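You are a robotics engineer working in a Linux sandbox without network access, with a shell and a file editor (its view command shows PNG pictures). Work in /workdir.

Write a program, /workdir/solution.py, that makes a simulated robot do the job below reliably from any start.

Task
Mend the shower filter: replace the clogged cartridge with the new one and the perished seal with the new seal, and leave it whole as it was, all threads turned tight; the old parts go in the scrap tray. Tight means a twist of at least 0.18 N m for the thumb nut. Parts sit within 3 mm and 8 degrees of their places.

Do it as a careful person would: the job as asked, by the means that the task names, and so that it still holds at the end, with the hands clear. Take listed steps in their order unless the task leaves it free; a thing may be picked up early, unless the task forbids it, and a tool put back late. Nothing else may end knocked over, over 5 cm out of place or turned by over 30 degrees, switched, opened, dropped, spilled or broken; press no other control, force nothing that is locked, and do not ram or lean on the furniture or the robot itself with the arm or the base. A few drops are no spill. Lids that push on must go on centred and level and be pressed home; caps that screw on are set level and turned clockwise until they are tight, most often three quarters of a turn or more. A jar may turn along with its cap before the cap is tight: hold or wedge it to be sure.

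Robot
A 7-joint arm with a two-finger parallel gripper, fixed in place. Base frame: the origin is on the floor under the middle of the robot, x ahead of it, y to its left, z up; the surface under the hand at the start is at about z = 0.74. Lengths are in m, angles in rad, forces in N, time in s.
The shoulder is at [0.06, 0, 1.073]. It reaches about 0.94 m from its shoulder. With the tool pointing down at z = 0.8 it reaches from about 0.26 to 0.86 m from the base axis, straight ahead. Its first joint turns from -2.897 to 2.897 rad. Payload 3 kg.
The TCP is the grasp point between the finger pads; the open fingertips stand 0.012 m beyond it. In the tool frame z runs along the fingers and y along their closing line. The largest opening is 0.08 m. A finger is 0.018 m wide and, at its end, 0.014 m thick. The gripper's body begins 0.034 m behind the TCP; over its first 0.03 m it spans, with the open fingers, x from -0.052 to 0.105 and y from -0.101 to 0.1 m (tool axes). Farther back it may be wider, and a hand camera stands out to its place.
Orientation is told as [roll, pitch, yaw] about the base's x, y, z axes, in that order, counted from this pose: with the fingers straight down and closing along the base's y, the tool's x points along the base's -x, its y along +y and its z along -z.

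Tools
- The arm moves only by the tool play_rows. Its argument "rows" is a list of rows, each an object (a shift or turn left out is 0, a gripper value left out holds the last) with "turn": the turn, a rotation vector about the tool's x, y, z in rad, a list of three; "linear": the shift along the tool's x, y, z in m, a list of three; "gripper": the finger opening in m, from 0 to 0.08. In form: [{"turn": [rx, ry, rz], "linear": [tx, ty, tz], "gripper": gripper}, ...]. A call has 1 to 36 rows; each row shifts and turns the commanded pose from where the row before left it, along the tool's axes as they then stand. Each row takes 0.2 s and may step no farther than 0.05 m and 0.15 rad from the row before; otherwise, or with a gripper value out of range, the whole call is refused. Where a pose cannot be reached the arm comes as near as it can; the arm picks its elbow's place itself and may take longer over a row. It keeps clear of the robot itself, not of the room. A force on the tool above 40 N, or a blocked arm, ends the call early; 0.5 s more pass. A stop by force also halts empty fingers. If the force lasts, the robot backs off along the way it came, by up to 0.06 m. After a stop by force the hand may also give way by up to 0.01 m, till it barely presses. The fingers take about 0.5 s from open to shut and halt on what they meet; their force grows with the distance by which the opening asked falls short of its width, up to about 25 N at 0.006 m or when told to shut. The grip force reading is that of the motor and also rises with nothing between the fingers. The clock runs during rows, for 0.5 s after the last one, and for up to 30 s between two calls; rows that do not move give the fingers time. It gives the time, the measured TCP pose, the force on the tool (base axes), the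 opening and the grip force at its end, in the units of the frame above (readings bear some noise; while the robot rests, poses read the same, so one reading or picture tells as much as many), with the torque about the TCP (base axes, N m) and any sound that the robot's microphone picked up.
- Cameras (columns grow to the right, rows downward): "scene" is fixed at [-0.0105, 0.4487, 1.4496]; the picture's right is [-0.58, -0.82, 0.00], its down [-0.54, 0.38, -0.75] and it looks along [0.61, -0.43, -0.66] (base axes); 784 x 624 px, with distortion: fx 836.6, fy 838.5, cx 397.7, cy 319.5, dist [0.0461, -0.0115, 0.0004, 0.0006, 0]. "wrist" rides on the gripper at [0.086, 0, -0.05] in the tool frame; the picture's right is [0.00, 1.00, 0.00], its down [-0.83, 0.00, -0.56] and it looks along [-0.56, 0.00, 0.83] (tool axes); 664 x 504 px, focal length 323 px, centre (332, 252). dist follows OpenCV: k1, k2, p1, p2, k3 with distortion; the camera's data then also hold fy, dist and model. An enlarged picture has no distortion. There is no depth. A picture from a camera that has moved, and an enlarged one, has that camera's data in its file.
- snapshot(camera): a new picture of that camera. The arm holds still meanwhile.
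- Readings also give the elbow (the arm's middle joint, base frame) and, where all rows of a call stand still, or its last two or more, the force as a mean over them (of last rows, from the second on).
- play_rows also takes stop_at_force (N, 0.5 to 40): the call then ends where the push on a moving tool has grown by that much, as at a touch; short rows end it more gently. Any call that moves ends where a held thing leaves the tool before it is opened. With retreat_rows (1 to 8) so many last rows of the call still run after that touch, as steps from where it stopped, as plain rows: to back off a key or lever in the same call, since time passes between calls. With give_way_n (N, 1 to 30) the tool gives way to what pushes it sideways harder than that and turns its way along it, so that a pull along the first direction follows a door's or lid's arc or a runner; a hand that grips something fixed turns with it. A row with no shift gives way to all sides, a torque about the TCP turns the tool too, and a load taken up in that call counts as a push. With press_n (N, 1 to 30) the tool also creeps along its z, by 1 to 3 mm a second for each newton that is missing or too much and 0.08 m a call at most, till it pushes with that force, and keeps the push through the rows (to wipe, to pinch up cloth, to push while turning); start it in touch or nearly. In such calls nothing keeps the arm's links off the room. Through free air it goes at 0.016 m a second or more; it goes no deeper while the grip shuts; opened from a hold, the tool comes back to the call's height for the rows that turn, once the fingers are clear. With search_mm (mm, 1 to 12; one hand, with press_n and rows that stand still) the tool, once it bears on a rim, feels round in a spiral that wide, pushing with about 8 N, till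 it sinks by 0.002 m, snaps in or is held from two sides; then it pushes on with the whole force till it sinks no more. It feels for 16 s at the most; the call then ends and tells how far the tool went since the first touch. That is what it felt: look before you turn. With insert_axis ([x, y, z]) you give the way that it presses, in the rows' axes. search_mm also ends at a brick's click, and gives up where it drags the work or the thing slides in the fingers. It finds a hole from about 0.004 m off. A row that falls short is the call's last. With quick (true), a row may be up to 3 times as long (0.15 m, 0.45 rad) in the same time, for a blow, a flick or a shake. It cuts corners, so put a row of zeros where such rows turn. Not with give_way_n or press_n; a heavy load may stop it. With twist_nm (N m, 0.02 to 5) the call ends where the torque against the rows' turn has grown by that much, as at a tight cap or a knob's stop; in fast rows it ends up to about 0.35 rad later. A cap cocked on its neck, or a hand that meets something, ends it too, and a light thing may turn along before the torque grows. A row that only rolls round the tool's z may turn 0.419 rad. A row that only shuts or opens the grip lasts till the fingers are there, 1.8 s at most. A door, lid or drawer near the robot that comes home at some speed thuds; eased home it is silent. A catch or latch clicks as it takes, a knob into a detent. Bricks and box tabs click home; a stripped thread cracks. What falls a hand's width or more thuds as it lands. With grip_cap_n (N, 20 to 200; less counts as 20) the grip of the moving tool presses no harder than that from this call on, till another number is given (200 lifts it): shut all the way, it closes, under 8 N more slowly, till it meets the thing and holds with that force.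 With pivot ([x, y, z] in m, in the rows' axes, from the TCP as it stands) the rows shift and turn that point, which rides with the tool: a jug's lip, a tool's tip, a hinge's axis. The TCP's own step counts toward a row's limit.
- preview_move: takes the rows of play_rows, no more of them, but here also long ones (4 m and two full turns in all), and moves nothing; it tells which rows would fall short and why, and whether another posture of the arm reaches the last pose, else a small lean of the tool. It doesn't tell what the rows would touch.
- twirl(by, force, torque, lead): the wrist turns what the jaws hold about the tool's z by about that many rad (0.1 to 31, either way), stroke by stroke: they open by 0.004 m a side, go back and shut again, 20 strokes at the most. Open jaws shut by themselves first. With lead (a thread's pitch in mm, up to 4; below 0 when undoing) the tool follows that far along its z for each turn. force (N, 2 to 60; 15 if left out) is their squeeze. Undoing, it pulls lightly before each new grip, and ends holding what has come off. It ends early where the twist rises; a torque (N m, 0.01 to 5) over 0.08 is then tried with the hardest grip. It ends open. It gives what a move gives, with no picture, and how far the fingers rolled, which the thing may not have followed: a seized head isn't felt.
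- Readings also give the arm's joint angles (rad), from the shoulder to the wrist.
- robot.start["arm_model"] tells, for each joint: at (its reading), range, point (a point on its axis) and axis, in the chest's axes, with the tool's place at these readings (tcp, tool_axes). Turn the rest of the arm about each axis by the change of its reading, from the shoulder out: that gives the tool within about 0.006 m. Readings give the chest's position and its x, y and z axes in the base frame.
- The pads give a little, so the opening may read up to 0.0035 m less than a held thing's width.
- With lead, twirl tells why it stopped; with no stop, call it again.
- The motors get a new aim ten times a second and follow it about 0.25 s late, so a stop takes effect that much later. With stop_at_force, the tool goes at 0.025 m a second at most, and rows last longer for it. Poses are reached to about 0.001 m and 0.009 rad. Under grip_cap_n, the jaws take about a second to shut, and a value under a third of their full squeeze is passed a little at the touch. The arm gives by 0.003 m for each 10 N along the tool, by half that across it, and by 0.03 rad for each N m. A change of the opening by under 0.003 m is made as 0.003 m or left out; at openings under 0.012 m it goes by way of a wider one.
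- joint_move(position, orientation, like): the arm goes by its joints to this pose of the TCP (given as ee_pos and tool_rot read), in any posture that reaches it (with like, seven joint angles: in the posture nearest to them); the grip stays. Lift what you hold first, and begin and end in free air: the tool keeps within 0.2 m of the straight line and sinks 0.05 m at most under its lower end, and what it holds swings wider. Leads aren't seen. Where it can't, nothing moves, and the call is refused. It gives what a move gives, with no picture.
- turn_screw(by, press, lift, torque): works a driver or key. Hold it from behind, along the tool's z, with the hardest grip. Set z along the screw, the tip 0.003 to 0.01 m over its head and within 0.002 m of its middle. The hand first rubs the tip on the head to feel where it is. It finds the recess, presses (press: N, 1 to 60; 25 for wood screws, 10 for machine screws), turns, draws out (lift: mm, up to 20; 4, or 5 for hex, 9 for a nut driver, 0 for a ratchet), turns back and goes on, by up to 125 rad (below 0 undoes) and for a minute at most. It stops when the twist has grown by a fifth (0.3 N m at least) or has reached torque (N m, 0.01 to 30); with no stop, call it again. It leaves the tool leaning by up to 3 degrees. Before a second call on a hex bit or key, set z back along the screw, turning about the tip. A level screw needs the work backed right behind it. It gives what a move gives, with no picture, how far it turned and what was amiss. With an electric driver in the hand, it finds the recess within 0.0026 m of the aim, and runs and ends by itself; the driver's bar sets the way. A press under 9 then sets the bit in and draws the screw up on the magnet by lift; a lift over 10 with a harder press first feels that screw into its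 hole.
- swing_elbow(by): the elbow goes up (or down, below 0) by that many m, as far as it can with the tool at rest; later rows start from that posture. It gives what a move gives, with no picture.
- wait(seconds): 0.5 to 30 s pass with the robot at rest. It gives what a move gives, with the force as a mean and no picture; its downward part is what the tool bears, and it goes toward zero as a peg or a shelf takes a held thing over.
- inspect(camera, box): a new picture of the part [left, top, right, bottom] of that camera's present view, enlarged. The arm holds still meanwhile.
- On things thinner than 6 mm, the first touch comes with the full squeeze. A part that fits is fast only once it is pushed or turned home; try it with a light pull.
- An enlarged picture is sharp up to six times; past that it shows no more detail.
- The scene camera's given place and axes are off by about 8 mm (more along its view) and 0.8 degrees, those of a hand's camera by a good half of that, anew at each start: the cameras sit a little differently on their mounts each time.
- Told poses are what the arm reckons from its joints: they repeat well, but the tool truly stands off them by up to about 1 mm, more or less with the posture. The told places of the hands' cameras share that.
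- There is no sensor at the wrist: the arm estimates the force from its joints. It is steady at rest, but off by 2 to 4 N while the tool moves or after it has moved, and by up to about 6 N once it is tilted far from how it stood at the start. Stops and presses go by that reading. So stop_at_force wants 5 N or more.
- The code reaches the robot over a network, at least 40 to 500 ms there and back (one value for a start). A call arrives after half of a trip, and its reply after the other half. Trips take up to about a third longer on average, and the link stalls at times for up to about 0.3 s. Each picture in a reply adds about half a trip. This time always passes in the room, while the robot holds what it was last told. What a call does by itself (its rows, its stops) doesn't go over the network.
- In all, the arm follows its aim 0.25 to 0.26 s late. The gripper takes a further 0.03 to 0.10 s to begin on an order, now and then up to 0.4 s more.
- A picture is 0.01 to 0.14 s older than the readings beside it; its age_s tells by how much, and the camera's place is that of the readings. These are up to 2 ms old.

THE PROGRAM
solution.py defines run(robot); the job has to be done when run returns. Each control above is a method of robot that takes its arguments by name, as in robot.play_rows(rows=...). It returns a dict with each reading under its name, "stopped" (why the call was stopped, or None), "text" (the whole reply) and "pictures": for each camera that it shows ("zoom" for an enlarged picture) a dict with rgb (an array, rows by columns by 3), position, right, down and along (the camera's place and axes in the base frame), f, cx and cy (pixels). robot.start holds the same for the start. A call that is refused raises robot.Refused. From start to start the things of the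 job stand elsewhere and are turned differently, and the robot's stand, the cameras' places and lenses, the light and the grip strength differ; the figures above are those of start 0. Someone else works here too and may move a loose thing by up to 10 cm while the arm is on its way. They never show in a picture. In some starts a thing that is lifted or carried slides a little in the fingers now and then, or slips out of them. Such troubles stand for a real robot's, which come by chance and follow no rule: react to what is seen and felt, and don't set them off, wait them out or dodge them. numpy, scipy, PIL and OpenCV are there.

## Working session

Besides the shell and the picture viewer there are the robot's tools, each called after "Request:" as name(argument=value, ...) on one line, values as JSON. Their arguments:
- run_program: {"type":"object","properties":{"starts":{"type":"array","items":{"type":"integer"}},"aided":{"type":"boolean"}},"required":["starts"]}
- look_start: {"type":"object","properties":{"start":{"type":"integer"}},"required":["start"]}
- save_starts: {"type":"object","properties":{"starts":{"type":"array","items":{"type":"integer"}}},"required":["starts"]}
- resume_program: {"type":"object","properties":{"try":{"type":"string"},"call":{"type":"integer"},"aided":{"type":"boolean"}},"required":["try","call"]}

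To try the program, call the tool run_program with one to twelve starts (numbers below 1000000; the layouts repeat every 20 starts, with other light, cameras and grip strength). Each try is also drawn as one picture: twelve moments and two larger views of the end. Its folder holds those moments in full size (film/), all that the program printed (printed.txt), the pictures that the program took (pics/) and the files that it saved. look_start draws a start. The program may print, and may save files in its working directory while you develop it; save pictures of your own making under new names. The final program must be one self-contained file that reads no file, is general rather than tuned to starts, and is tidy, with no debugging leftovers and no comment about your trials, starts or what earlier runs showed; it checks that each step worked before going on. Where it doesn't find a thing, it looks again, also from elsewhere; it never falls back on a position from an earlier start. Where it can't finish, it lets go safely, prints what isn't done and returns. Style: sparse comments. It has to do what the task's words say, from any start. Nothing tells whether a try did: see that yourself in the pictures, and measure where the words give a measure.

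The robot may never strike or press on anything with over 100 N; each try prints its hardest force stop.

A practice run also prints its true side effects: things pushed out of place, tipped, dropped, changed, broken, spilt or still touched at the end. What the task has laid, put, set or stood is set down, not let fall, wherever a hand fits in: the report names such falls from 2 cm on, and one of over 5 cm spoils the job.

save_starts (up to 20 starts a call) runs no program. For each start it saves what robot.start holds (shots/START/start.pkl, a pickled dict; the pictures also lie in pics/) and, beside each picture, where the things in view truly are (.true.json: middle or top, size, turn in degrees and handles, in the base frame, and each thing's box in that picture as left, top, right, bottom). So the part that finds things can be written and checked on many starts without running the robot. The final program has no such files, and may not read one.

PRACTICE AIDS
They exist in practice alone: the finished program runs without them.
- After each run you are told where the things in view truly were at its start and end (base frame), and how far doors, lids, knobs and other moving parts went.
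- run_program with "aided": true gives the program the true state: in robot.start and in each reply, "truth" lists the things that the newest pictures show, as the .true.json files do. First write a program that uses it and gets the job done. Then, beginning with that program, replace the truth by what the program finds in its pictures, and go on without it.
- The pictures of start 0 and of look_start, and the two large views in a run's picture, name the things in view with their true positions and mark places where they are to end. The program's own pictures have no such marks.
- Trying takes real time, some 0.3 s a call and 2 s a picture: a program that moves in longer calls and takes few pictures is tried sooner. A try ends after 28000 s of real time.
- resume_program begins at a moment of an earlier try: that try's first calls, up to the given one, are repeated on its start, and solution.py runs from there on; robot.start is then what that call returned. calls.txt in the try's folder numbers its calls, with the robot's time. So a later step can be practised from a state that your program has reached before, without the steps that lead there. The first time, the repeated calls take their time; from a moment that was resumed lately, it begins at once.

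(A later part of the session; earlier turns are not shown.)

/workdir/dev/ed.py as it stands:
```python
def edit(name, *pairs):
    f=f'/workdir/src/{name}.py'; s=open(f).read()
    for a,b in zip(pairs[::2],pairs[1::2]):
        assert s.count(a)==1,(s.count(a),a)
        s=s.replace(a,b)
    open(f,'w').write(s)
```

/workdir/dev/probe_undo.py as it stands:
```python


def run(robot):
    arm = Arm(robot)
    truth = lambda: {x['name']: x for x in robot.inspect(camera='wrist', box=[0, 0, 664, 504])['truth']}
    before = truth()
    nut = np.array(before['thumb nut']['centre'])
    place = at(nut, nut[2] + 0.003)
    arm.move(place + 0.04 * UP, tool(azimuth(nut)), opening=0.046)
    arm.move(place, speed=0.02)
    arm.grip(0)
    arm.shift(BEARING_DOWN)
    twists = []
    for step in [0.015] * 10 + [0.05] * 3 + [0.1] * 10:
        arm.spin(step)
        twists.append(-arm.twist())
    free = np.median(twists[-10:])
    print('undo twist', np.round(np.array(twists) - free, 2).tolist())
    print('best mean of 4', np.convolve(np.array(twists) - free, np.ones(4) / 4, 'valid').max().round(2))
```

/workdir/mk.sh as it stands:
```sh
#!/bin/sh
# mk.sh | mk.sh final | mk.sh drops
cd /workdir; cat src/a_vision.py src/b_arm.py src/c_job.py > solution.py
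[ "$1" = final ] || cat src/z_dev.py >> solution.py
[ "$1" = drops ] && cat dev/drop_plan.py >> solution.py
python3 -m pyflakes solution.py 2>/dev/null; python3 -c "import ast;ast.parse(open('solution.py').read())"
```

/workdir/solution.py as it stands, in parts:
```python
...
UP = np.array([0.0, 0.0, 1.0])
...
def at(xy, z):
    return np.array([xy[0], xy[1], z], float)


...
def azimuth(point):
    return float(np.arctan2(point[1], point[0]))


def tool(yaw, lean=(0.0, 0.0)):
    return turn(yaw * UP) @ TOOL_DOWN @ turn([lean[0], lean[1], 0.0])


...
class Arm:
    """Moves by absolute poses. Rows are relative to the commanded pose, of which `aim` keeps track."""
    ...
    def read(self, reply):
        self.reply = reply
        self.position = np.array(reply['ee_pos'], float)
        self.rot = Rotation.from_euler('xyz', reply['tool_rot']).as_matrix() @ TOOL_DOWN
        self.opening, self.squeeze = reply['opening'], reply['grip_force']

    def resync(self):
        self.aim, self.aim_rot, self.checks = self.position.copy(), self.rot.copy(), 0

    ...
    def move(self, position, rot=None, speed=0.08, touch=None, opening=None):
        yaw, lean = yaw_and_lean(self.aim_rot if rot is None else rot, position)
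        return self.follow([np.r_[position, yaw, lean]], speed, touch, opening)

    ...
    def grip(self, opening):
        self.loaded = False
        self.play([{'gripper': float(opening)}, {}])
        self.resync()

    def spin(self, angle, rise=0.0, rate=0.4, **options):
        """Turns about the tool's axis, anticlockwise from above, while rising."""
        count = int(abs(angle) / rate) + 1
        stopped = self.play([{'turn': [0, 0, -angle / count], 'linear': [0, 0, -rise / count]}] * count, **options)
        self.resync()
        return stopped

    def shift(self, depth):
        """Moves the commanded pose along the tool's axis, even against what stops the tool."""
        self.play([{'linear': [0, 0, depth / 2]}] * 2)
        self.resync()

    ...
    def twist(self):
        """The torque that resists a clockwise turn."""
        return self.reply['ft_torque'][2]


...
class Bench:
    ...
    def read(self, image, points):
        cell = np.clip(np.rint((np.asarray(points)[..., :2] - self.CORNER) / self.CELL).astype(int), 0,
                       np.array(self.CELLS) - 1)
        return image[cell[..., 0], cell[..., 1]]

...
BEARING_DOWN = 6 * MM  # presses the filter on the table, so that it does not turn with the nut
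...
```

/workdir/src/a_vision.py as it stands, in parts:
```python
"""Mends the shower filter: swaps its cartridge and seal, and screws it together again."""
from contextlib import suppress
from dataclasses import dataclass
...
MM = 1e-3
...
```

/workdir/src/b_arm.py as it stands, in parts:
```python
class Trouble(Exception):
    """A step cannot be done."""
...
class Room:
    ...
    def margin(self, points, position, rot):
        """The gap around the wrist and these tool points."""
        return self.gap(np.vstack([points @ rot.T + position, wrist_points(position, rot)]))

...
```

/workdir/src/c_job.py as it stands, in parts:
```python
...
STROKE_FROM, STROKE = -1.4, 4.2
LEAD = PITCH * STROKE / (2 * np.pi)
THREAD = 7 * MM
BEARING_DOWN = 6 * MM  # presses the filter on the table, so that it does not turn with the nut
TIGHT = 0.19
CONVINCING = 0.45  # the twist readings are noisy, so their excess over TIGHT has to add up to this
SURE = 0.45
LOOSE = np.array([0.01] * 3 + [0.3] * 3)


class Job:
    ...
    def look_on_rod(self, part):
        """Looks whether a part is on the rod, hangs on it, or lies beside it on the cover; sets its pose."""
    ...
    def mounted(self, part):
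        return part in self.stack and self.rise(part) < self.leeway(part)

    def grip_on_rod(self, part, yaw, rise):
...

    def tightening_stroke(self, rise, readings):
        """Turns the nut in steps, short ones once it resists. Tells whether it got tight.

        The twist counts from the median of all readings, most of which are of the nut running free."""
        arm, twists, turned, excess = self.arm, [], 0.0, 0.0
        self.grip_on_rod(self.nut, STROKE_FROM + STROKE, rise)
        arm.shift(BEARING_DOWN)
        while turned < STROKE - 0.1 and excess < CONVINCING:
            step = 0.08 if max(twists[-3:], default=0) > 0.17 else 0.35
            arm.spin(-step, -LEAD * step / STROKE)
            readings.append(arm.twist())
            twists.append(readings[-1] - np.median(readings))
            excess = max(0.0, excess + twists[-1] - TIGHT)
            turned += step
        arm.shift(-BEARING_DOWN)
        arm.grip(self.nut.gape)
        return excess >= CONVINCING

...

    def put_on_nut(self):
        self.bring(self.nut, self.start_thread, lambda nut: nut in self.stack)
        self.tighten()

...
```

View /workdir/dev/m.png

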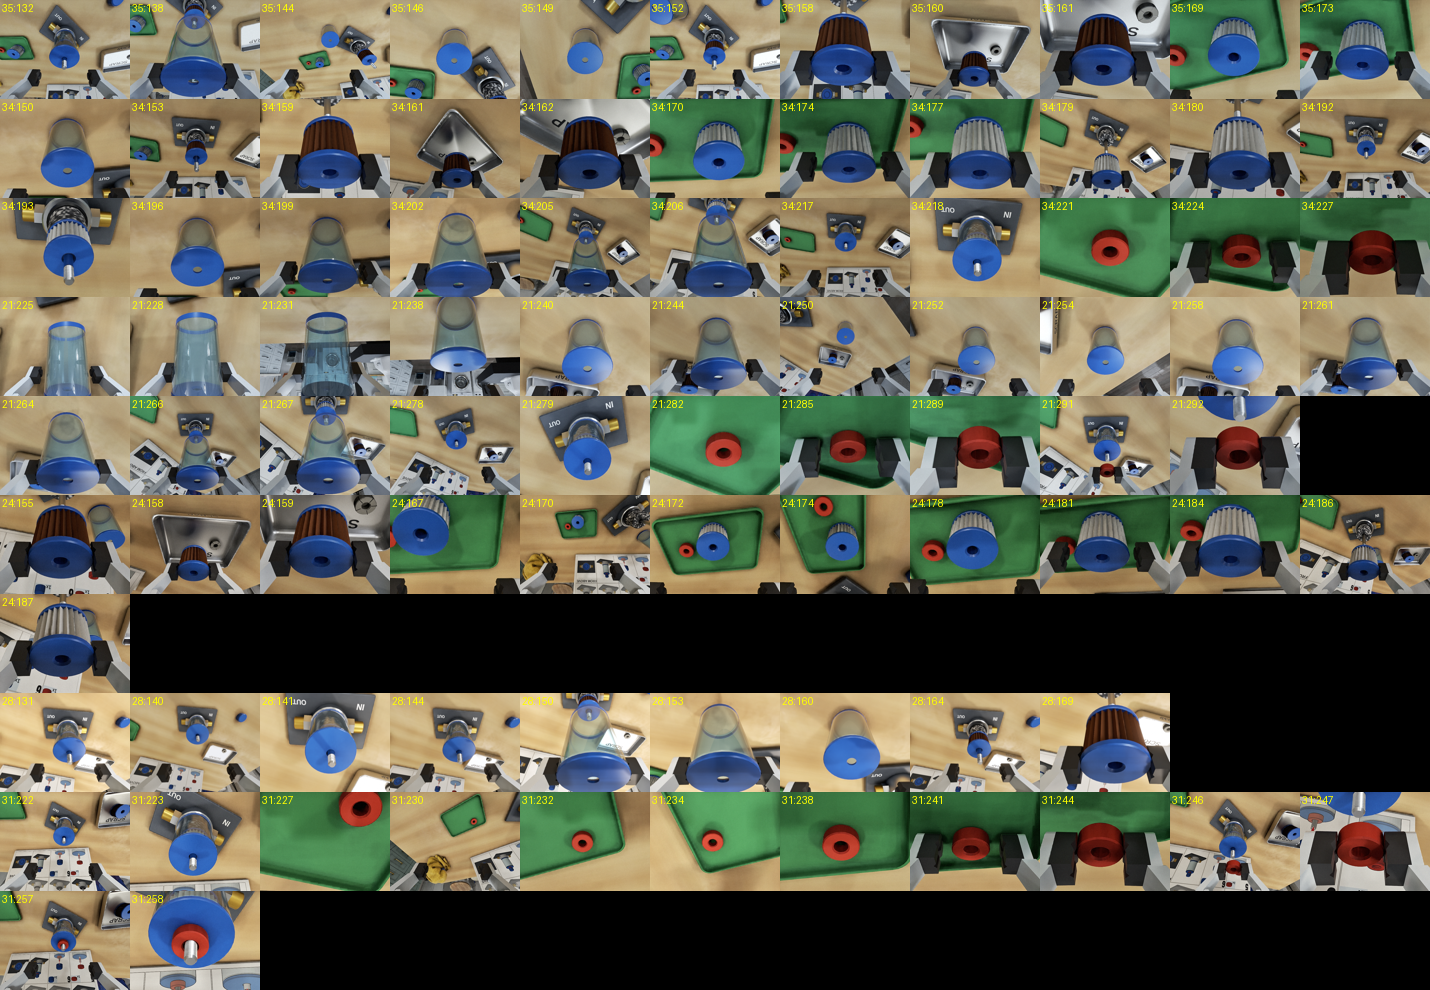

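Request:
resume_program(try="039_start48", call=414, aided=true)

```text
start 48: the program ran to its end; ended at 635 s after 28 calls; force stops 1, the hardest at 40 N; side effects: wf nut is still touched; picture: runs/040_start48/film.png
truly, at the start (base frame, m): filter head middle [0.594, 0.261, 0.817], turned -70.0 degrees; carbon block middle [0.594, 0.261, 0.811], turned -70.0 degrees; new cartridge middle [0.752, -0.017, 0.762], turned -108.0 degrees; filter cover middle [0.594, 0.261, 0.828], turned -70.0 degrees; new seal middle [0.73, -0.083, 0.748], turned -108.0 degrees; thumb nut middle [0.594, 0.261, 0.89], turned -70.0 degrees; clogged cartridge middle [0.594, 0.261, 0.847], turned -70.0 degrees; perished seal middle [0.594, 0.261, 0.875], turned -70.0 degrees; scrap top [0.718, 0.456, 0.744], turned -84.0 degrees
truly, at the end (base frame, m): filter head middle [0.591, 0.26, 0.817], turned -71.0 degrees; carbon block middle [0.59, 0.26, 0.811], turned -72.0 degrees; new cartridge middle [0.591, 0.26, 0.847], turned -67.0 degrees; filter cover middle [0.591, 0.261, 0.828], turned -76.0 degrees; new seal middle [0.592, 0.26, 0.875], turned 135.0 degrees; thumb nut middle [0.591, 0.26, 0.891], turned -40.0 degrees; clogged cartridge middle [0.721, 0.438, 0.762], turned -63.0 degrees; perished seal middle [0.697, 0.474, 0.748], turned -93.0 degrees; scrap top [0.719, 0.456, 0.744], turned -84.0 degrees; scrap tray middle [0.719, 0.456, 0.754], turned -84.0 degrees; filter tray middle [0.743, -0.045, 0.745], turned -108.0 degrees; filter leaflet middle [1.012, 0.256, 0.873], turned -87.0 degrees
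undo twist [0.22, 0.22, 0.34, 0.43, 0.36, 0.54, 0.52, 0.26, 0.44, 0.38, 0.3, 0.27, 0.18, 0.08, 0.04, -0.02, 0.01, 0.04, -0.05, 0.01, -0.01, -0.06, -0.01]
best mean of 4 0.46
```

```bash
cd /workdir; cat dev/final_039.py dev/probe_undo.py | cmp - solution.py && echo probe_in_place; ls -d runs/04*
```

```text
probe_in_place
runs/040_start48
```

Request:
resume_program(try="039_start47", call=413, aided=true)

```text
start 47: the program ran to its end; ended at 611 s after 28 calls; force stops 0; side effects: wf nut is still touched; picture: runs/041_start47/film.png
truly, at the start (base frame, m): filter head middle [0.555, 0.163, 0.817], turned -140.0 degrees; carbon block middle [0.555, 0.163, 0.811], turned -140.0 degrees; new cartridge middle [0.699, -0.039, 0.762], turned -96.0 degrees; filter cover middle [0.555, 0.163, 0.828], turned -140.0 degrees; new seal middle [0.691, -0.109, 0.748], turned -96.0 degrees; thumb nut middle [0.555, 0.163, 0.89], turned -140.0 degrees; clogged cartridge middle [0.555, 0.163, 0.847], turned -140.0 degrees; perished seal middle [0.555, 0.163, 0.875], turned -140.0 degrees; scrap top [0.662, 0.361, 0.744], turned -81.0 degrees; filter tray middle [0.696, -0.069, 0.745], turned -96.0 degrees
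truly, at the end (base frame, m): filter head middle [0.555, 0.16, 0.817], turned -139.0 degrees; carbon block middle [0.555, 0.16, 0.811], turned -139.0 degrees; new cartridge middle [0.556, 0.16, 0.847], turned -61.0 degrees; filter cover middle [0.555, 0.16, 0.828], turned -122.0 degrees; new seal middle [0.556, 0.16, 0.875], turned -68.0 degrees; thumb nut middle [0.555, 0.16, 0.891], turned -85.0 degrees; clogged cartridge middle [0.665, 0.354, 0.762], turned -126.0 degrees; perished seal middle [0.657, 0.402, 0.748], turned -55.0 degrees; scrap top [0.662, 0.361, 0.744], turned -81.0 degrees; scrap tray middle [0.662, 0.361, 0.754], turned -81.0 degrees; filter tray middle [0.696, -0.069, 0.745], turned -96.0 degrees
undo twist [0.28, 0.23, 0.26, 0.28, 0.4, 0.34, 0.28, 0.06, 0.1, 0.26, 0.31, 0.33, 0.15, 0.03, 0.05, 0.05, 0.04, -0.13, 0.07, -0.09, -0.03, -0.04, -0.04]
best mean of 4 0.32
```

Request:
resume_program(try="039_start43", call=427, aided=true)

```text
start 43: the program ran to its end; ended at 824 s after 28 calls; force stops 0; side effects: wf nut is still touched; picture: runs/042_start43/film.png
truly, at the start (base frame, m): filter head middle [0.661, 0.08, 0.817], turned -84.0 degrees; carbon block middle [0.661, 0.08, 0.811], turned -84.0 degrees; new cartridge middle [0.731, -0.086, 0.762], turned -91.0 degrees; filter cover middle [0.661, 0.08, 0.828], turned -84.0 degrees; new seal middle [0.73, -0.156, 0.748], turned -91.0 degrees; thumb nut middle [0.661, 0.08, 0.89], turned -84.0 degrees; clogged cartridge middle [0.661, 0.08, 0.847], turned -84.0 degrees; perished seal middle [0.661, 0.08, 0.875], turned -84.0 degrees; scrap top [0.71, 0.322, 0.744], turned -116.0 degrees; filter tray middle [0.731, -0.116, 0.745], turned -91.0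 degrees
truly, at the end (base frame, m): filter head middle [0.648, 0.079, 0.817], turned -76.0 degrees; carbon block middle [0.647, 0.079, 0.811], turned -73.0 degrees; new cartridge middle [0.647, 0.079, 0.847], turned -62.0 degrees; filter cover middle [0.647, 0.078, 0.828], turned -69.0 degrees; new seal middle [0.647, 0.079, 0.875], turned -95.0 degrees; thumb nut middle [0.648, 0.079, 0.89], turned 156.0 degrees; clogged cartridge middle [0.707, 0.314, 0.762], turned -80.0 degrees; perished seal middle [0.73, 0.359, 0.748], turned -32.0 degrees; scrap top [0.71, 0.322, 0.744], turned -116.0 degrees; filter tray middle [0.731, -0.116, 0.745], turned -91.0 degrees; scrap tray middle [0.71, 0.322, 0.754], turned -116.0 degrees; filter leaflet middle [1.089, 0.146, 0.873], turned -90.0 degrees
undo twist [0.3, 0.52, 0.5, 0.5, 0.42, 0.36, 0.28, 0.42, 0.49, 0.4, 0.24, 0.36, 0.24, -0.02, 0.04, 0.3, 0.02, 0.14, -0.03, -0.18, 0.12, -0.15, -0.02]
best mean of 4 0.48
```

Request:
resume_program(try="039_start42", call=416, aided=true)

```text
start 42: the program ran to its end; ended at 640 s after 28 calls; force stops 0; side effects: wf nut is still touched; picture: runs/043_start42/film.png
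truly, at the start (base frame, m): filter head middle [0.788, 0.153, 0.817], turned -114.0 degrees; carbon block middle [0.788, 0.153, 0.811], turned -114.0 degrees; new cartridge middle [0.73, -0.046, 0.762], turned -102.0 degrees; filter cover middle [0.788, 0.153, 0.828], turned -114.0 degrees; new seal middle [0.716, -0.115, 0.748], turned -102.0 degrees; thumb nut middle [0.788, 0.153, 0.89], turned -114.0 degrees; clogged cartridge middle [0.788, 0.153, 0.847], turned -114.0 degrees; perished seal middle [0.788, 0.153, 0.875], turned -114.0 degrees; scrap top [0.714, 0.365, 0.744], turned -83.0 degrees
truly, at the end (base frame, m): filter head middle [0.788, 0.15, 0.817], turned -114.0 degrees; carbon block middle [0.789, 0.15, 0.811], turned -114.0 degrees; new cartridge middle [0.789, 0.15, 0.847], turned -71.0 degrees; filter cover middle [0.788, 0.15, 0.828], turned -110.0 degrees; new seal middle [0.789, 0.15, 0.876], turned 135.0 degrees; thumb nut middle [0.788, 0.15, 0.891], turned -66.0 degrees; clogged cartridge middle [0.715, 0.356, 0.762], turned -96.0 degrees; perished seal middle [0.711, 0.401, 0.748], turned -25.0 degrees; scrap top [0.714, 0.366, 0.744], turned -83.0 degrees; scrap tray middle [0.714, 0.366, 0.754], turned -83.0 degrees; filter leaflet middle [1.061, 0.2, 0.873], turned -89.0 degrees; filter tray middle [0.724, -0.076, 0.745], turned -102.0 degrees
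undo twist [0.18, 0.18, 0.16, 0.32, 0.2, 0.32, 0.36, 0.29, 0.34, 0.2, 0.32, 0.26, 0.03, 0.16, 0.3, 0.06, 0.08, 0.02, -0.02, -0.06, -0.08, -0.15, -0.02]
best mean of 4 0.32
```

Request:
resume_program(try="039_start39", call=428, aided=true)

```text
start 39: the program ran to its end; ended at 799 s after 28 calls; force stops 0; side effects: wf nut is still touched; picture: runs/044_start39/film.png
truly, at the start (base frame, m): filter head middle [0.606, 0.024, 0.817], turned -110.0 degrees; carbon block middle [0.606, 0.024, 0.811], turned -110.0 degrees; new cartridge middle [0.688, -0.14, 0.762], turned -95.0 degrees; filter cover middle [0.606, 0.024, 0.828], turned -110.0 degrees; new seal middle [0.682, -0.21, 0.748], turned -95.0 degrees; thumb nut middle [0.606, 0.024, 0.89], turned -110.0 degrees; clogged cartridge middle [0.606, 0.024, 0.847], turned -110.0 degrees; perished seal middle [0.606, 0.024, 0.875], turned -110.0 degrees; scrap top [0.662, 0.292, 0.744], turned -60.0 degrees; filter tray middle [0.686, -0.17, 0.745], turned -95.0 degrees
truly, at the end (base frame, m): filter head middle [0.61, 0.024, 0.817], turned -108.0 degrees; carbon block middle [0.611, 0.024, 0.811], turned -109.0 degrees; new cartridge middle [0.61, 0.024, 0.847], turned -65.0 degrees; filter cover middle [0.61, 0.024, 0.828], turned -92.0 degrees; new seal middle [0.611, 0.024, 0.876], turned -93.0 degrees; thumb nut middle [0.61, 0.024, 0.891], turned 153.0 degrees; clogged cartridge middle [0.655, 0.307, 0.762], turned -86.0 degrees; perished seal middle [0.681, 0.26, 0.748], turned -158.0 degrees; scrap top [0.662, 0.292, 0.744], turned -60.0 degrees; filter tray middle [0.686, -0.17, 0.745], turned -95.0 degrees; scrap tray middle [0.662, 0.292, 0.754], turned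 -60.0 degrees; filter leaflet middle [0.952, 0.141, 0.873], turned -91.0 degrees
undo twist [0.09, 0.09, 0.19, -0.04, 0.08, 0.04, 0.15, 0.08, 0.01, 0.0, 0.15, 0.24, 0.29, 0.03, 0.0, -0.11, -0.1, -0.06, 0.0, -0.11, 0.02, 0.06, 0.01]
best mean of 4 0.18
```

```bash
cd /workdir; cat > dev/probe_cw.py <<'E'


def run(robot):
    arm = Arm(robot)
    truth = lambda: {x['name']: x for x in robot.inspect(camera='wrist', box=[0, 0, 664, 504])['truth']}
    nut = np.array(truth()['thumb nut']['centre'])
    place = at(nut, nut[2] + 0.003)
    arm.move(place + 0.04 * UP, tool(azimuth(nut)), opening=0.046)
    arm.move(place, speed=0.02)

    def sweep(tag, steps, look):
        out = []
        for i, step in enumerate(steps):
            arm.spin(step)
            text = '%.0f:%.2f' % (np.degrees(arm.yaw), arm.twist())
            if look:
                t = truth()
                text += '(%d)' % (t['thumb nut']['yaw'] - t['filter head']['yaw'])
            out.append(text)
        print(tag, ' '.join(out))
    sweep('open cw', [-0.03] * 10, False)
    sweep('open acw', [0.03] * 10, False)
    arm.grip(0)
    arm.shift(BEARING_DOWN)
    sweep('held', [1e-4], True)
    sweep('cw', [-0.02] * 14, True)
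    sweep('acw', [0.03] * 20 + [0.1] * 6, True)
E
cat dev/final_039.py dev/probe_cw.py > solution.py
```

```text
(no output)
```

Request:
resume_program(try="039_start39", call=428, aided=true)

```text
start 39: the program ran to its end; ended at 874 s after 107 calls; force stops 0; side effects: wf nut is still touched; picture: runs/045_start39/film.png
truly, at the start (base frame, m): filter head middle [0.606, 0.024, 0.817], turned -110.0 degrees; carbon block middle [0.606, 0.024, 0.811], turned -110.0 degrees; new cartridge middle [0.688, -0.14, 0.762], turned -95.0 degrees; filter cover middle [0.606, 0.024, 0.828], turned -110.0 degrees; new seal middle [0.682, -0.21, 0.748], turned -95.0 degrees; thumb nut middle [0.606, 0.024, 0.89], turned -110.0 degrees; clogged cartridge middle [0.606, 0.024, 0.847], turned -110.0 degrees; perished seal middle [0.606, 0.024, 0.875], turned -110.0 degrees; scrap top [0.662, 0.292, 0.744], turned -60.0 degrees; filter tray middle [0.686, -0.17, 0.745], turned -95.0 degrees
truly, at the end (base frame, m): filter head middle [0.61, 0.024, 0.817], turned -108.0 degrees; carbon block middle [0.611, 0.024, 0.811], turned -109.0 degrees; new cartridge middle [0.61, 0.024, 0.847], turned -65.0 degrees; filter cover middle [0.61, 0.024, 0.828], turned -92.0 degrees; new seal middle [0.611, 0.024, 0.876], turned -93.0 degrees; thumb nut middle [0.61, 0.024, 0.891], turned 159.0 degrees; clogged cartridge middle [0.655, 0.307, 0.762], turned -86.0 degrees; perished seal middle [0.681, 0.26, 0.748], turned -158.0 degrees; scrap top [0.662, 0.292, 0.744], turned -60.0 degrees; filter tray middle [0.686, -0.17, 0.745], turned -95.0 degrees; scrap tray middle [0.662, 0.292, 0.754], turned -60.0 degrees; filter leaflet middle [0.952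, 0.141, 0.873], turned -91.0 degrees
open cw 0:0.17 -1:0.03 -3:-0.01 -5:0.01 -6:0.07 -8:0.13 -10:0.18 -11:0.00 -13:0.05 -15:0.24
open acw -13:0.20 -12:0.25 -10:0.24 -8:0.18 -7:0.12 -5:-0.08 -3:-0.31 -1:-0.16 0:0.15 2:0.12
held 2:0.00(197)
cw 2:0.31(197) 1:0.30(197) -1:0.21(197) -2:0.29(197) -3:0.25(197) -4:0.24(197) -6:0.28(197) -7:0.28(197) -8:0.29(197) -9:0.36(197) -10:0.25(197) -12:0.38(197) -12:0.43(197) -14:0.28(197)
acw -13:-0.10(198) -11:-0.02(200) -9:-0.03(202) -8:-0.04(204) -6:0.31(205) -4:0.06(207) -2:0.16(209) -0:0.11(211) 1:0.07(212) 3:0.02(214) 5:0.17(216) 7:0.09(218) 8:0.18(220) 10:0.30(221) 12:0.12(223) 14:0.22(225) 15:0.12(227) 17:0.07(228) 19:0.01(230) 20:0.09(232) 26:-0.09(238) 32:0.07(244) 38:-0.06(249) 43:0.17(256) 49:0.12(261) 55:0.01(267)
```

```bash
cd /workdir; cp dev/final_039.py solution.py; cat runs/045_start39/printed.txt; cat dev/tzs.py; tail -48 runs/039_start39/calls.txt | awk '{printf "%s:%s%s ", $1,$2,substr($4,1,1)}'
```

```text
open cw 0:0.17 -1:0.03 -3:-0.01 -5:0.01 -6:0.07 -8:0.13 -10:0.18 -11:0.00 -13:0.05 -15:0.24
open acw -13:0.20 -12:0.25 -10:0.24 -8:0.18 -7:0.12 -5:-0.08 -3:-0.31 -1:-0.16 0:0.15 2:0.12
held 2:0.00(197)
cw 2:0.31(197) 1:0.30(197) -1:0.21(197) -2:0.29(197) -3:0.25(197) -4:0.24(197) -6:0.28(197) -7:0.28(197) -8:0.29(197) -9:0.36(197) -10:0.25(197) -12:0.38(197) -12:0.43(197) -14:0.28(197)
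acw -13:-0.10(198) -11:-0.02(200) -9:-0.03(202) -8:-0.04(204) -6:0.31(205) -4:0.06(207) -2:0.16(209) -0:0.11(211) 1:0.07(212) 3:0.02(214) 5:0.17(216) 7:0.09(218) 8:0.18(220) 10:0.30(221) 12:0.12(223) 14:0.22(225) 15:0.12(227) 17:0.07(228) 19:0.01(230) 20:0.09(232) 26:-0.09(238) 32:0.07(244) 38:-0.06(249) 43:0.17(256) 49:0.12(261) 55:0.01(267)
import re,sys,numpy as np
def strokes(r):
    out=[];f=False
    for l in open(r+'/log.txt'):
        if '> tightening_stroke' in l: f=True; out.append([])
        elif '< tightening_stroke' in l: f=False
        m=re.search(r'#(\d+) 1r .*F=\[(.*?)\] Tz=([-\d.]+) o=([\d.]+) g=([-\d.]+)',l)
        if f and m and float(m[5])>10: out[-1].append((float(m[3]),*map(float,m[2].split(',')),float(m[4])))
    return out
if __name__=='__main__':
  for r in sys.argv[1:]:
    s=strokes(r)
    if len(s)<9: continue
    a=np.array(sum(s[:8],[]))[:,0]; med=np.median(a); a=a-med
    ac=[np.corrcoef(a[:-k],a[k:])[0,1] for k in (1,2,3)]
    cs=0;mx=0
    for x in a: cs=max(0,cs+x-.2); mx=max(mx,cs)
    b=np.array(sum(s[8:],[])); 
    print(r[5:],f'sd {a.std():.2f} ac {np.round(ac,2)} max {a.max():.2f} max6 {np.convolve(a,np.ones(6)/6,"valid").max():.2f} cusum {mx:.2f} Fz {b[-1,3]:.0f} | ',' '.join(f'{x:.2f}' for x in b[-9:,0]-med))
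381:697.0p 382:700.2p 383:700.7s 384:702.1p 385:703.7p 386:705.1p 387:706.3p 388:707.6p 389:708.9p 390:710.0p 391:711.2p 392:712.4p 393:713.6p 394:714.8p 395:716.0p 396:717.2p 397:718.4p 398:719.6p 399:721.0p 400:723.0p 401:726.3p 402:726.7s 403:728.2p 404:729.8p 405:731.2p 406:732.4p 407:733.5p 408:734.8p 409:736.0p 410:737.2p 411:738.3p 412:739.5p 413:740.7p 414:741.9p 415:743.2p 416:744.4p 417:745.6p 418:746.8p 419:748.0p 420:749.3p 421:750.7p 422:752.3p 423:753.9p 424:756.9p 425:757.4s 426:758.1i 427:759.9p 428:762.1p 
```

```bash
cd /workdir; cat > dev/probe_cw.py <<'E'


def run(robot):
    arm = Arm(robot)
    truth = lambda: {x['name']: x for x in robot.inspect(camera='wrist', box=[0, 0, 664, 504])['truth']}
    nut = np.array(truth()['thumb nut']['centre'])
    place = at(nut, nut[2] + 0.003)

    def state(tag):
        t = truth()
        print(tag, 'rel', (t['thumb nut']['yaw'] - t['filter head']['yaw']) % 360, 'head', t['filter head']['yaw'], 'yaw %.0f' % np.degrees(arm.yaw),
              'z', arm.position[2], 'F', arm.reply['force'], 'T', arm.twist(), 'o', arm.opening, 'g', arm.squeeze)

    def regrip(yaw):
        arm.grip(0.046)
        arm.move(at(truth()['thumb nut']['centre'], place[2]), tool(azimuth(nut) + yaw), speed=0.05)
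        arm.grip(0)
    arm.move(place + 0.04 * UP, tool(azimuth(nut) + 1.5), opening=0.046)
    arm.move(place, speed=0.02)
    regrip(1.5); state('grip')
    arm.shift(0.006); state('bear6')
    arm.spin(-0.8, rate=0.08); state('slow')
    arm.spin(-1.2, rate=0.4); state('fast')
    arm.shift(-0.006)
    regrip(1.5); arm.shift(0.003); state('bear3')
    arm.spin(-0.8, rate=0.08); state('slow')
    arm.shift(-0.003)
    regrip(1.5)
    arm.read(robot.twirl(by=1.0, force=60, torque=0.35)); arm.resync()
    print(arm.reply['text'][:900]); state('twirl')
E
cat dev/final_039.py dev/probe_cw.py > solution.py
```

```text
(no output)
```

Request:
resume_program(try="039_start39", call=428, aided=true)

```text
start 39: the program ran to its end; ended at 825 s after 30 calls; force stops 0; side effects: none; picture: runs/046_start39/film.png
truly, at the start (base frame, m): filter head middle [0.606, 0.024, 0.817], turned -110.0 degrees; carbon block middle [0.606, 0.024, 0.811], turned -110.0 degrees; new cartridge middle [0.688, -0.14, 0.762], turned -95.0 degrees; filter cover middle [0.606, 0.024, 0.828], turned -110.0 degrees; new seal middle [0.682, -0.21, 0.748], turned -95.0 degrees; thumb nut middle [0.606, 0.024, 0.89], turned -110.0 degrees; clogged cartridge middle [0.606, 0.024, 0.847], turned -110.0 degrees; perished seal middle [0.606, 0.024, 0.875], turned -110.0 degrees; scrap top [0.662, 0.292, 0.744], turned -60.0 degrees; filter tray middle [0.686, -0.17, 0.745], turned -95.0 degrees
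truly, at the end (base frame, m): filter head middle [0.614, 0.022, 0.817], turned -132.0 degrees; carbon block middle [0.614, 0.022, 0.811], turned -133.0 degrees; new cartridge middle [0.614, 0.022, 0.847], turned -89.0 degrees; filter cover middle [0.613, 0.022, 0.828], turned -115.0 degrees; new seal middle [0.614, 0.022, 0.875], turned -116.0 degrees; thumb nut middle [0.614, 0.022, 0.89], turned 50.0 degrees; clogged cartridge middle [0.655, 0.307, 0.762], turned -86.0 degrees; perished seal middle [0.681, 0.26, 0.748], turned -158.0 degrees; scrap top [0.662, 0.292, 0.744], turned -60.0 degrees; filter tray middle [0.686, -0.17, 0.745], turned -95.0 degrees; scrap tray middle [0.662, 0.292, 0.754], turned -60.0 degrees; filter leaflet middle [0.952, 0.141, 0.873], turned -91.0 degrees
grip rel 197.0 head -108.0 yaw 88 z 0.8925 F [-3.1, 0.3, 0.4] T 0.09 o 0.0312 g 35.1
bear6 rel 197.0 head -108.0 yaw 88 z 0.8925 F [-5.2, 0.1, 11.9] T 0.12 o 0.0312 g 34.7
slow rel 186.0 head -109.0 yaw 43 z 0.8903 F [-7.0, 0.4, 5.6] T 0.36 o 0.0312 g 34.4
fast rel 181.0 head -129.0 yaw -26 z 0.8901 F [-2.8, 2.1, 8.3] T 0.48 o 0.031 g 35.5
bear3 rel 182.0 head -130.0 yaw 88 z 0.8923 F [-7.4, 3.2, 4.2] T 0.08 o 0.031 g 34.8
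slow rel 182.0 head -132.0 yaw 42 z 0.8911 F [-4.1, 2.6, 1.4] T 0.4 o 0.031 g 34.8
time: 824.5
ee_pos: [0.613, 0.0216, 0.8928]
tool_rot: [0.0, 0.005, 1.496]
force: [1.2, 0.4, -0.2]
mean force: [1.27, 0.35, -0.34]
ft_torque: [-0.03, 0.19, 0.06]
opening: 0.0483
grip_force: 0.1
joint angles: [0.222, 0.284, -0.182, 2.208, 0.075, 0.658, -1.508]
elbow: [0.226, 0.0221, 1.354]
chest position: [-0.0001, -0.0, 1.0728]
chest axes: [[1.0, 0.0, 0.0], [0.0, 1.0, 0.0], [0.0, 0.0, 1.0]]
fingers rolled: 0.017
strokes: 2
stopped: the twist at the wrist rose to the torque asked for
twirl rel 182.0 head -132.0 yaw 86 z 0.8928 F [1.2, 0.4, -0.2] T 0.06 o 0.0483 g 0.1
```

```bash
cd /workdir; cp dev/final_039.py solution.py; cat runs/046_start39/printed.txt; python3 dev/tzs.py runs/029_start* runs/030_start* runs/033_start* | cut -c1-170
```

```text
grip rel 197.0 head -108.0 yaw 88 z 0.8925 F [-3.1, 0.3, 0.4] T 0.09 o 0.0312 g 35.1
bear6 rel 197.0 head -108.0 yaw 88 z 0.8925 F [-5.2, 0.1, 11.9] T 0.12 o 0.0312 g 34.7
slow rel 186.0 head -109.0 yaw 43 z 0.8903 F [-7.0, 0.4, 5.6] T 0.36 o 0.0312 g 34.4
fast rel 181.0 head -129.0 yaw -26 z 0.8901 F [-2.8, 2.1, 8.3] T 0.48 o 0.031 g 35.5
bear3 rel 182.0 head -130.0 yaw 88 z 0.8923 F [-7.4, 3.2, 4.2] T 0.08 o 0.031 g 34.8
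slow rel 182.0 head -132.0 yaw 42 z 0.8911 F [-4.1, 2.6, 1.4] T 0.4 o 0.031 g 34.8
time: 824.5
ee_pos: [0.613, 0.0216, 0.8928]
tool_rot: [0.0, 0.005, 1.496]
force: [1.2, 0.4, -0.2]
mean force: [1.27, 0.35, -0.34]
ft_torque: [-0.03, 0.19, 0.06]
opening: 0.0483
grip_force: 0.1
joint angles: [0.222, 0.284, -0.182, 2.208, 0.075, 0.658, -1.508]
elbow: [0.226, 0.0221, 1.354]
chest position: [-0.0001, -0.0, 1.0728]
chest axes: [[1.0, 0.0, 0.0], [0.0, 1.0, 0.0], [0.0, 0.0, 1.0]]
fingers rolled: 0.017
strokes: 2
stopped: the twist at the wrist rose to the torque asked for
twirl rel 182.0 head -132.0 yaw 86 z 0.8928 F [1.2, 0.4, -0.2] T 0.06 o 0.0483 g 0.1
029_start1 sd 0.09 ac [ 0.18  0.11 -0.09] max 0.19 max6 0.09 cusum 0.00 Fz 9 |  -0.23 -0.05 0.12 0.34 0.32 0.28 0.22 0.19 0.27
029_start10 sd 0.11 ac [0.39 0.29 0.1 ] max 0.27 max6 0.16 cusum 0.07 Fz 16 |  0.14 0.03 -0.14 0.19 0.22 0.20 0.38 0.33 0.44
029_start11 sd 0.08 ac [-0.07 -0.11 -0.09] max 0.14 max6 0.06 cusum 0.00 Fz 13 |  0.11 -0.07 -0.10 -0.05 0.04 0.31 0.49 0.48 0.56
029_start5 sd 0.07 ac [ 0.19  0.17 -0.03] max 0.21 max6 0.10 cusum 0.01 Fz 11 |  -0.06 0.00 0.28 0.17 0.14 0.20 0.36 0.31 0.47
029_start6 sd 0.06 ac [0.15 0.17 0.02] max 0.15 max6 0.06 cusum 0.00 Fz 11 |  -0.02 -0.06 0.02 0.20 0.20 0.23 0.38 0.50 0.48
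029_start7 sd 0.11 ac [ 0.14  0.13 -0.  ] max 0.21 max6 0.12 cusum 0.01 Fz 12 |  0.11 -0.01 0.14 0.22 0.18 0.20 0.32 0.36 0.60
029_start8 sd 0.10 ac [ 0.26 -0.1   0.04] max 0.29 max6 0.09 cusum 0.09 Fz 8 |  -0.05 0.12 -0.14 0.13 -0.09 0.59 0.44 0.57 0.56
029_start9 sd 0.08 ac [ 0.14 -0.04  0.08] max 0.22 max6 0.12 cusum 0.03 Fz 14 |  -0.15 -0.14 0.04 -0.06 0.15 0.14 0.50 0.50 0.77
030_start0 sd 0.05 ac [ 0.15 -0.   -0.09] max 0.13 max6 0.06 cusum 0.00 Fz 14 |  -0.04 -0.06 0.01 -0.07 0.01 -0.01 0.11 0.48 0.38
030_start12 sd 0.07 ac [-0.03  0.04 -0.11] max 0.15 max6 0.07 cusum 0.00 Fz 9 |  -0.11 -0.08 -0.07 0.04 0.36 0.29 0.07 0.33 0.54
030_start13 sd 0.09 ac [0.24 0.16 0.05] max 0.26 max6 0.16 cusum 0.07 Fz 10 |  0.15 0.08 0.21 0.08 0.15 0.16 -0.02 0.05 0.73
030_start14 sd 0.09 ac [-0.05 -0.05 -0.09] max 0.22 max6 0.07 cusum 0.02 Fz 8 |  0.03 -0.01 -0.09 0.00 0.06 0.25 0.04 0.41 0.44
030_start15 sd 0.07 ac [ 0.01  0.15 -0.12] max 0.18 max6 0.08 cusum 0.00 Fz 8 |  -0.07 -0.06 -0.02 -0.01 0.12 0.11 0.50 0.32 0.39
030_start16 sd 0.06 ac [0.03 0.31 0.05] max 0.15 max6 0.09 cusum 0.00 Fz 12 |  0.02 0.08 0.05 0.00 0.10 0.19 0.26 0.41 0.59
030_start17 sd 0.07 ac [0.07 0.   0.05] max 0.23 max6 0.08 cusum 0.03 Fz 16 |  0.04 -0.04 -0.01 0.02 0.13 0.31 0.25 0.35 0.40
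030_start19 sd 0.10 ac [ 0.07 -0.02 -0.15] max 0.26 max6 0.12 cusum 0.06 Fz 7 |  -0.04 -0.11 0.09 0.02 -0.08 0.02 0.26 0.22 0.54
033_start11 sd 0.10 ac [ 0.14  0.04 -0.06] max 0.36 max6 0.13 cusum 0.19 Fz 8 |  -0.14 0.02 0.01 0.03 0.34 0.27 0.25 0.25 0.35
033_start12 sd 0.06 ac [ 0.15  0.05 -0.09] max 0.19 max6 0.08 cusum 0.00 Fz 10 |  0.03 0.00 0.13 0.08 0.25 0.29 0.31 0.35 0.28
033_start13 sd 0.09 ac [0.32 0.16 0.09] max 0.28 max6 0.16 cusum 0.11 Fz 11 |  -0.05 -0.02 0.06 -0.12 -0.09 0.08 0.36 0.47 0.36
033_start14 sd 0.10 ac [ 0.1  -0.02  0.09] max 0.24 max6 0.10 cusum 0.04 Fz 10 |  -0.05 0.07 -0.04 0.07 0.21 0.19 0.34 0.42 0.73
033_start15 sd 0.07 ac [-0.08 -0.01 -0.  ] max 0.17 max6 0.06 cusum 0.00 Fz 21 |  0.05 0.01 0.08 -0.10 -0.01 0.25 0.25 0.36 0.49
033_start2 sd 0.05 ac [-0.03 -0.15  0.02] max 0.11 max6 0.05 cusum 0.00 Fz 8 |  -0.03 -0.03 -0.08 -0.02 -0.04 -0.12 0.08 0.07 0.68
033_start5 sd 0.07 ac [ 0.17 -0.04  0.24] max 0.15 max6 0.10 cusum 0.00 Fz 9 |  -0.08 -0.09 0.01 -0.03 0.10 0.10 0.37 0.35 0.32
033_start9 sd 0.08 ac [-0.11  0.09 -0.07] max 0.17 max6 0.08 cusum 0.00 Fz 19 |  0.05 -0.06 0.05 0.05 0.06 0.20 0.34 0.40 0.62
```

```bash
cd /workdir/dev; python3 - <<'E'
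from ed import edit
s=open('/workdir/src/c_job.py').read()
a=s.index("    def tightening_stroke(self"); b=s.index("    def put_on_nut(self")
new='''    @contextmanager
    def bearing_on_nut(self, rise):
        self.grip_on_rod(self.nut, STROKE_FROM + STROKE, rise)
        self.arm.shift(BEARING_DOWN)
        yield
        self.arm.shift(-BEARING_DOWN)
        self.arm.grip(self.nut.gape)

    def twist_after(self, step, depth, readings):
        """Turns the nut on. The twist counts from the median of all readings, mostly of the nut running free."""
        self.arm.spin(-step, -depth)
        readings.append(self.arm.twist())
        return readings[-1] - np.median(readings)

    def tightening_stroke(self, rise, readings):
        """Turns the nut in steps, short ones once it resists. Tells whether it has come to its seat."""
        twists, turned = [], 0.0
        with self.bearing_on_nut(rise):
            while turned < STROKE - 0.1 and not exceeds(twists, TIGHT):
                step = 0.08 if max(twists[-3:], default=0) > 0.17 else 0.35
                twists.append(self.twist_after(step, LEAD * step / STROKE, readings))
                turned += step
        return exceeds(twists, TIGHT)

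    def firm_up(self, readings):
        """Turns the seated nut on with a fresh grip, for a margin. Tells whether it is tight."""
        twists = []
        with self.bearing_on_nut(0.0):
            while len(twists) < 8 and not exceeds(twists, FIRM):
                twists.append(self.twist_after(0.08, 0.3 * MM, readings))
        if exceeds(twists, TIGHT):
            print(f'The thumb nut took a twist of about {np.mean(twists[-3:]):.2f} N m.')
        return exceeds(twists, TIGHT)

    def tighten(self):
        readings = []
        rises = (max(THREAD - stroke * LEAD, 0) for stroke in range(16))
        if not any(self.tightening_stroke(rise, readings) and self.firm_up(readings) for rise in rises):
            raise Trouble('the thumb nut does not get tight')
        self.look_on_rod(self.nut)
        if not self.mounted(self.nut):
            raise Trouble('the thumb nut binds before it is home')

'''
open('/workdir/src/c_job.py','w').write(s[:a]+new+s[b:])
edit('c_job',
"""TIGHT = 0.19
CONVINCING = 0.45  # the twist readings are noisy, so their excess over TIGHT has to add up to this
SURE = 0.45
LOOSE = np.array([0.01] * 3 + [0.3] * 3)
""",
'''TIGHT, FIRM = 0.19, 0.27
SURE = 0.45
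LOOSE = np.array([0.01] * 3 + [0.3] * 3)


def exceeds(twists, level):
    """Twist readings are noisy, so their excess over a level has to add up before it counts."""
    sums = np.cumsum(np.r_[0, np.subtract(twists, level)])
    return np.max(sums - np.minimum.accumulate(sums)) >= 0.45
''')
edit('a_vision',"from contextlib import suppress","from contextlib import contextmanager, suppress")
E
cd ..; grep -n "tightening_stroke\|_EXPERIMENT\|^_put_on\|CONVINCING" src/z_dev.py src/c_job.py; sed -n 1,30p src/z_dev.py | cut -c1-200; grep -n "def run" -A32 src/z_dev.py | cut -c1-170
```

```text
src/z_dev.py:63:           'tightening_stroke fit_seal start_thread recover unscrew tighten withdraw travel grip_on_rod lift_off_rod').split():
src/z_dev.py:160:_EXPERIMENT = False
src/z_dev.py:161:_put_on = Job.put_on_nut
src/z_dev.py:166:    if not _EXPERIMENT: return
src/c_job.py:710:    def tightening_stroke(self, rise, readings):
src/c_job.py:733:        if not any(self.tightening_stroke(rise, readings) and self.firm_up(readings) for rise in rises):


# ---- development hook
import time as _time, traceback as _tb, pickle as _pk
np.set_printoptions(precision=4, suppress=True, linewidth=200)
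_S = dict(n=0, depth=0, f=None, truth={}, job=None, t=0)


def _log(*a):
    _S['f'].write('  ' * _S['depth'] + ' '.join(str(x) for x in a) + '\n')
    _S['f'].flush()


def _fmt(x):
    if isinstance(x, Part): return x.name
    if isinstance(x, Pose): return f'P({x.centre} ax{np.round(x.axis, 2)} s{x.score:.2f})'
    if isinstance(x, Rectangle): return f'R({x.xy} {np.degrees(x.yaw):.1f})'
    if isinstance(x, np.ndarray): return f'rot{np.round(np.hstack(yaw_and_lean(x, [1, 0.1])), 2)}' if x.shape == (3, 3) else str(x)
    if isinstance(x, (list, tuple)): return '[' + ','.join(_fmt(y) for y in x[:6]) + ']'
    if isinstance(x, (float, np.floating)): return f'{x:.4f}'
    if isinstance(x, View): return f'v{getattr(x, "n", "")}'
    if callable(x) or isinstance(x, Shape): return '_'
    return str(x)


def _true(name):
    t = _S['truth'].get(name)
    return f"TRUE {t['centre']} yaw{t['yaw']} tilt{t['tilt']} {t['foot_top_z']} @{t['n']}" if t else ''


148:def run(robot):
149-    _S['f'] = open('log.txt', 'w')
150-    t0 = _time.process_time()
151-    try:
152-        _run(_Robot(robot))
153-    except Exception:
154-        _log(_tb.format_exc()); print(_tb.format_exc()[-700:])
155-    _log('cpu', _time.process_time() - t0)
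156-    job = _S['job']
157-    _pk.dump(dict(mount=job.eyes.mount, level=job.bench.level), open('state.pkl', 'wb'))
158-
159-
160-_EXPERIMENT = False
161-_put_on = Job.put_on_nut
162-
163-
164-def _retention(self):
165-    _put_on(self)
166-    if not _EXPERIMENT: return
167-    arm = self.arm
168-    _log('EXPERIMENT')
169-    self.grip_on_rod(self.nut, 1.0, 0)
170-    arm.shift(BEARING_DOWN)
171-    for step in [-0.025] * 5 + [0.025] * 5 + [0.05] * 16:
172-        arm.spin(step)
173-        self.robot.snapshot(camera='scene')
174-        _log('EXP', step, arm.twist(), _S['truth'].get('thumb nut', {}).get('yaw'), _S['truth'].get('filter head', {}).get('yaw'), round(np.degrees(arm.yaw), 1))
175-    arm.shift(-BEARING_DOWN)
176-    arm.grip(self.nut.gape)
177-
178-
179-Job.put_on_nut = _retention
180-
```

```bash
cd /workdir/dev; python3 - <<'E'
from ed import edit
edit('z_dev',"_EXPERIMENT = False","_EXPERIMENT = True",
"'tightening_stroke fit_seal","'tightening_stroke firm_up fit_seal",
"[-0.025] * 5 + [0.025] * 5 + [0.05] * 16","[1e-4] + [0.03] * 20 + [0.08] * 14")
E
cd ..; ./mk.sh
```

```text
(no output)
```

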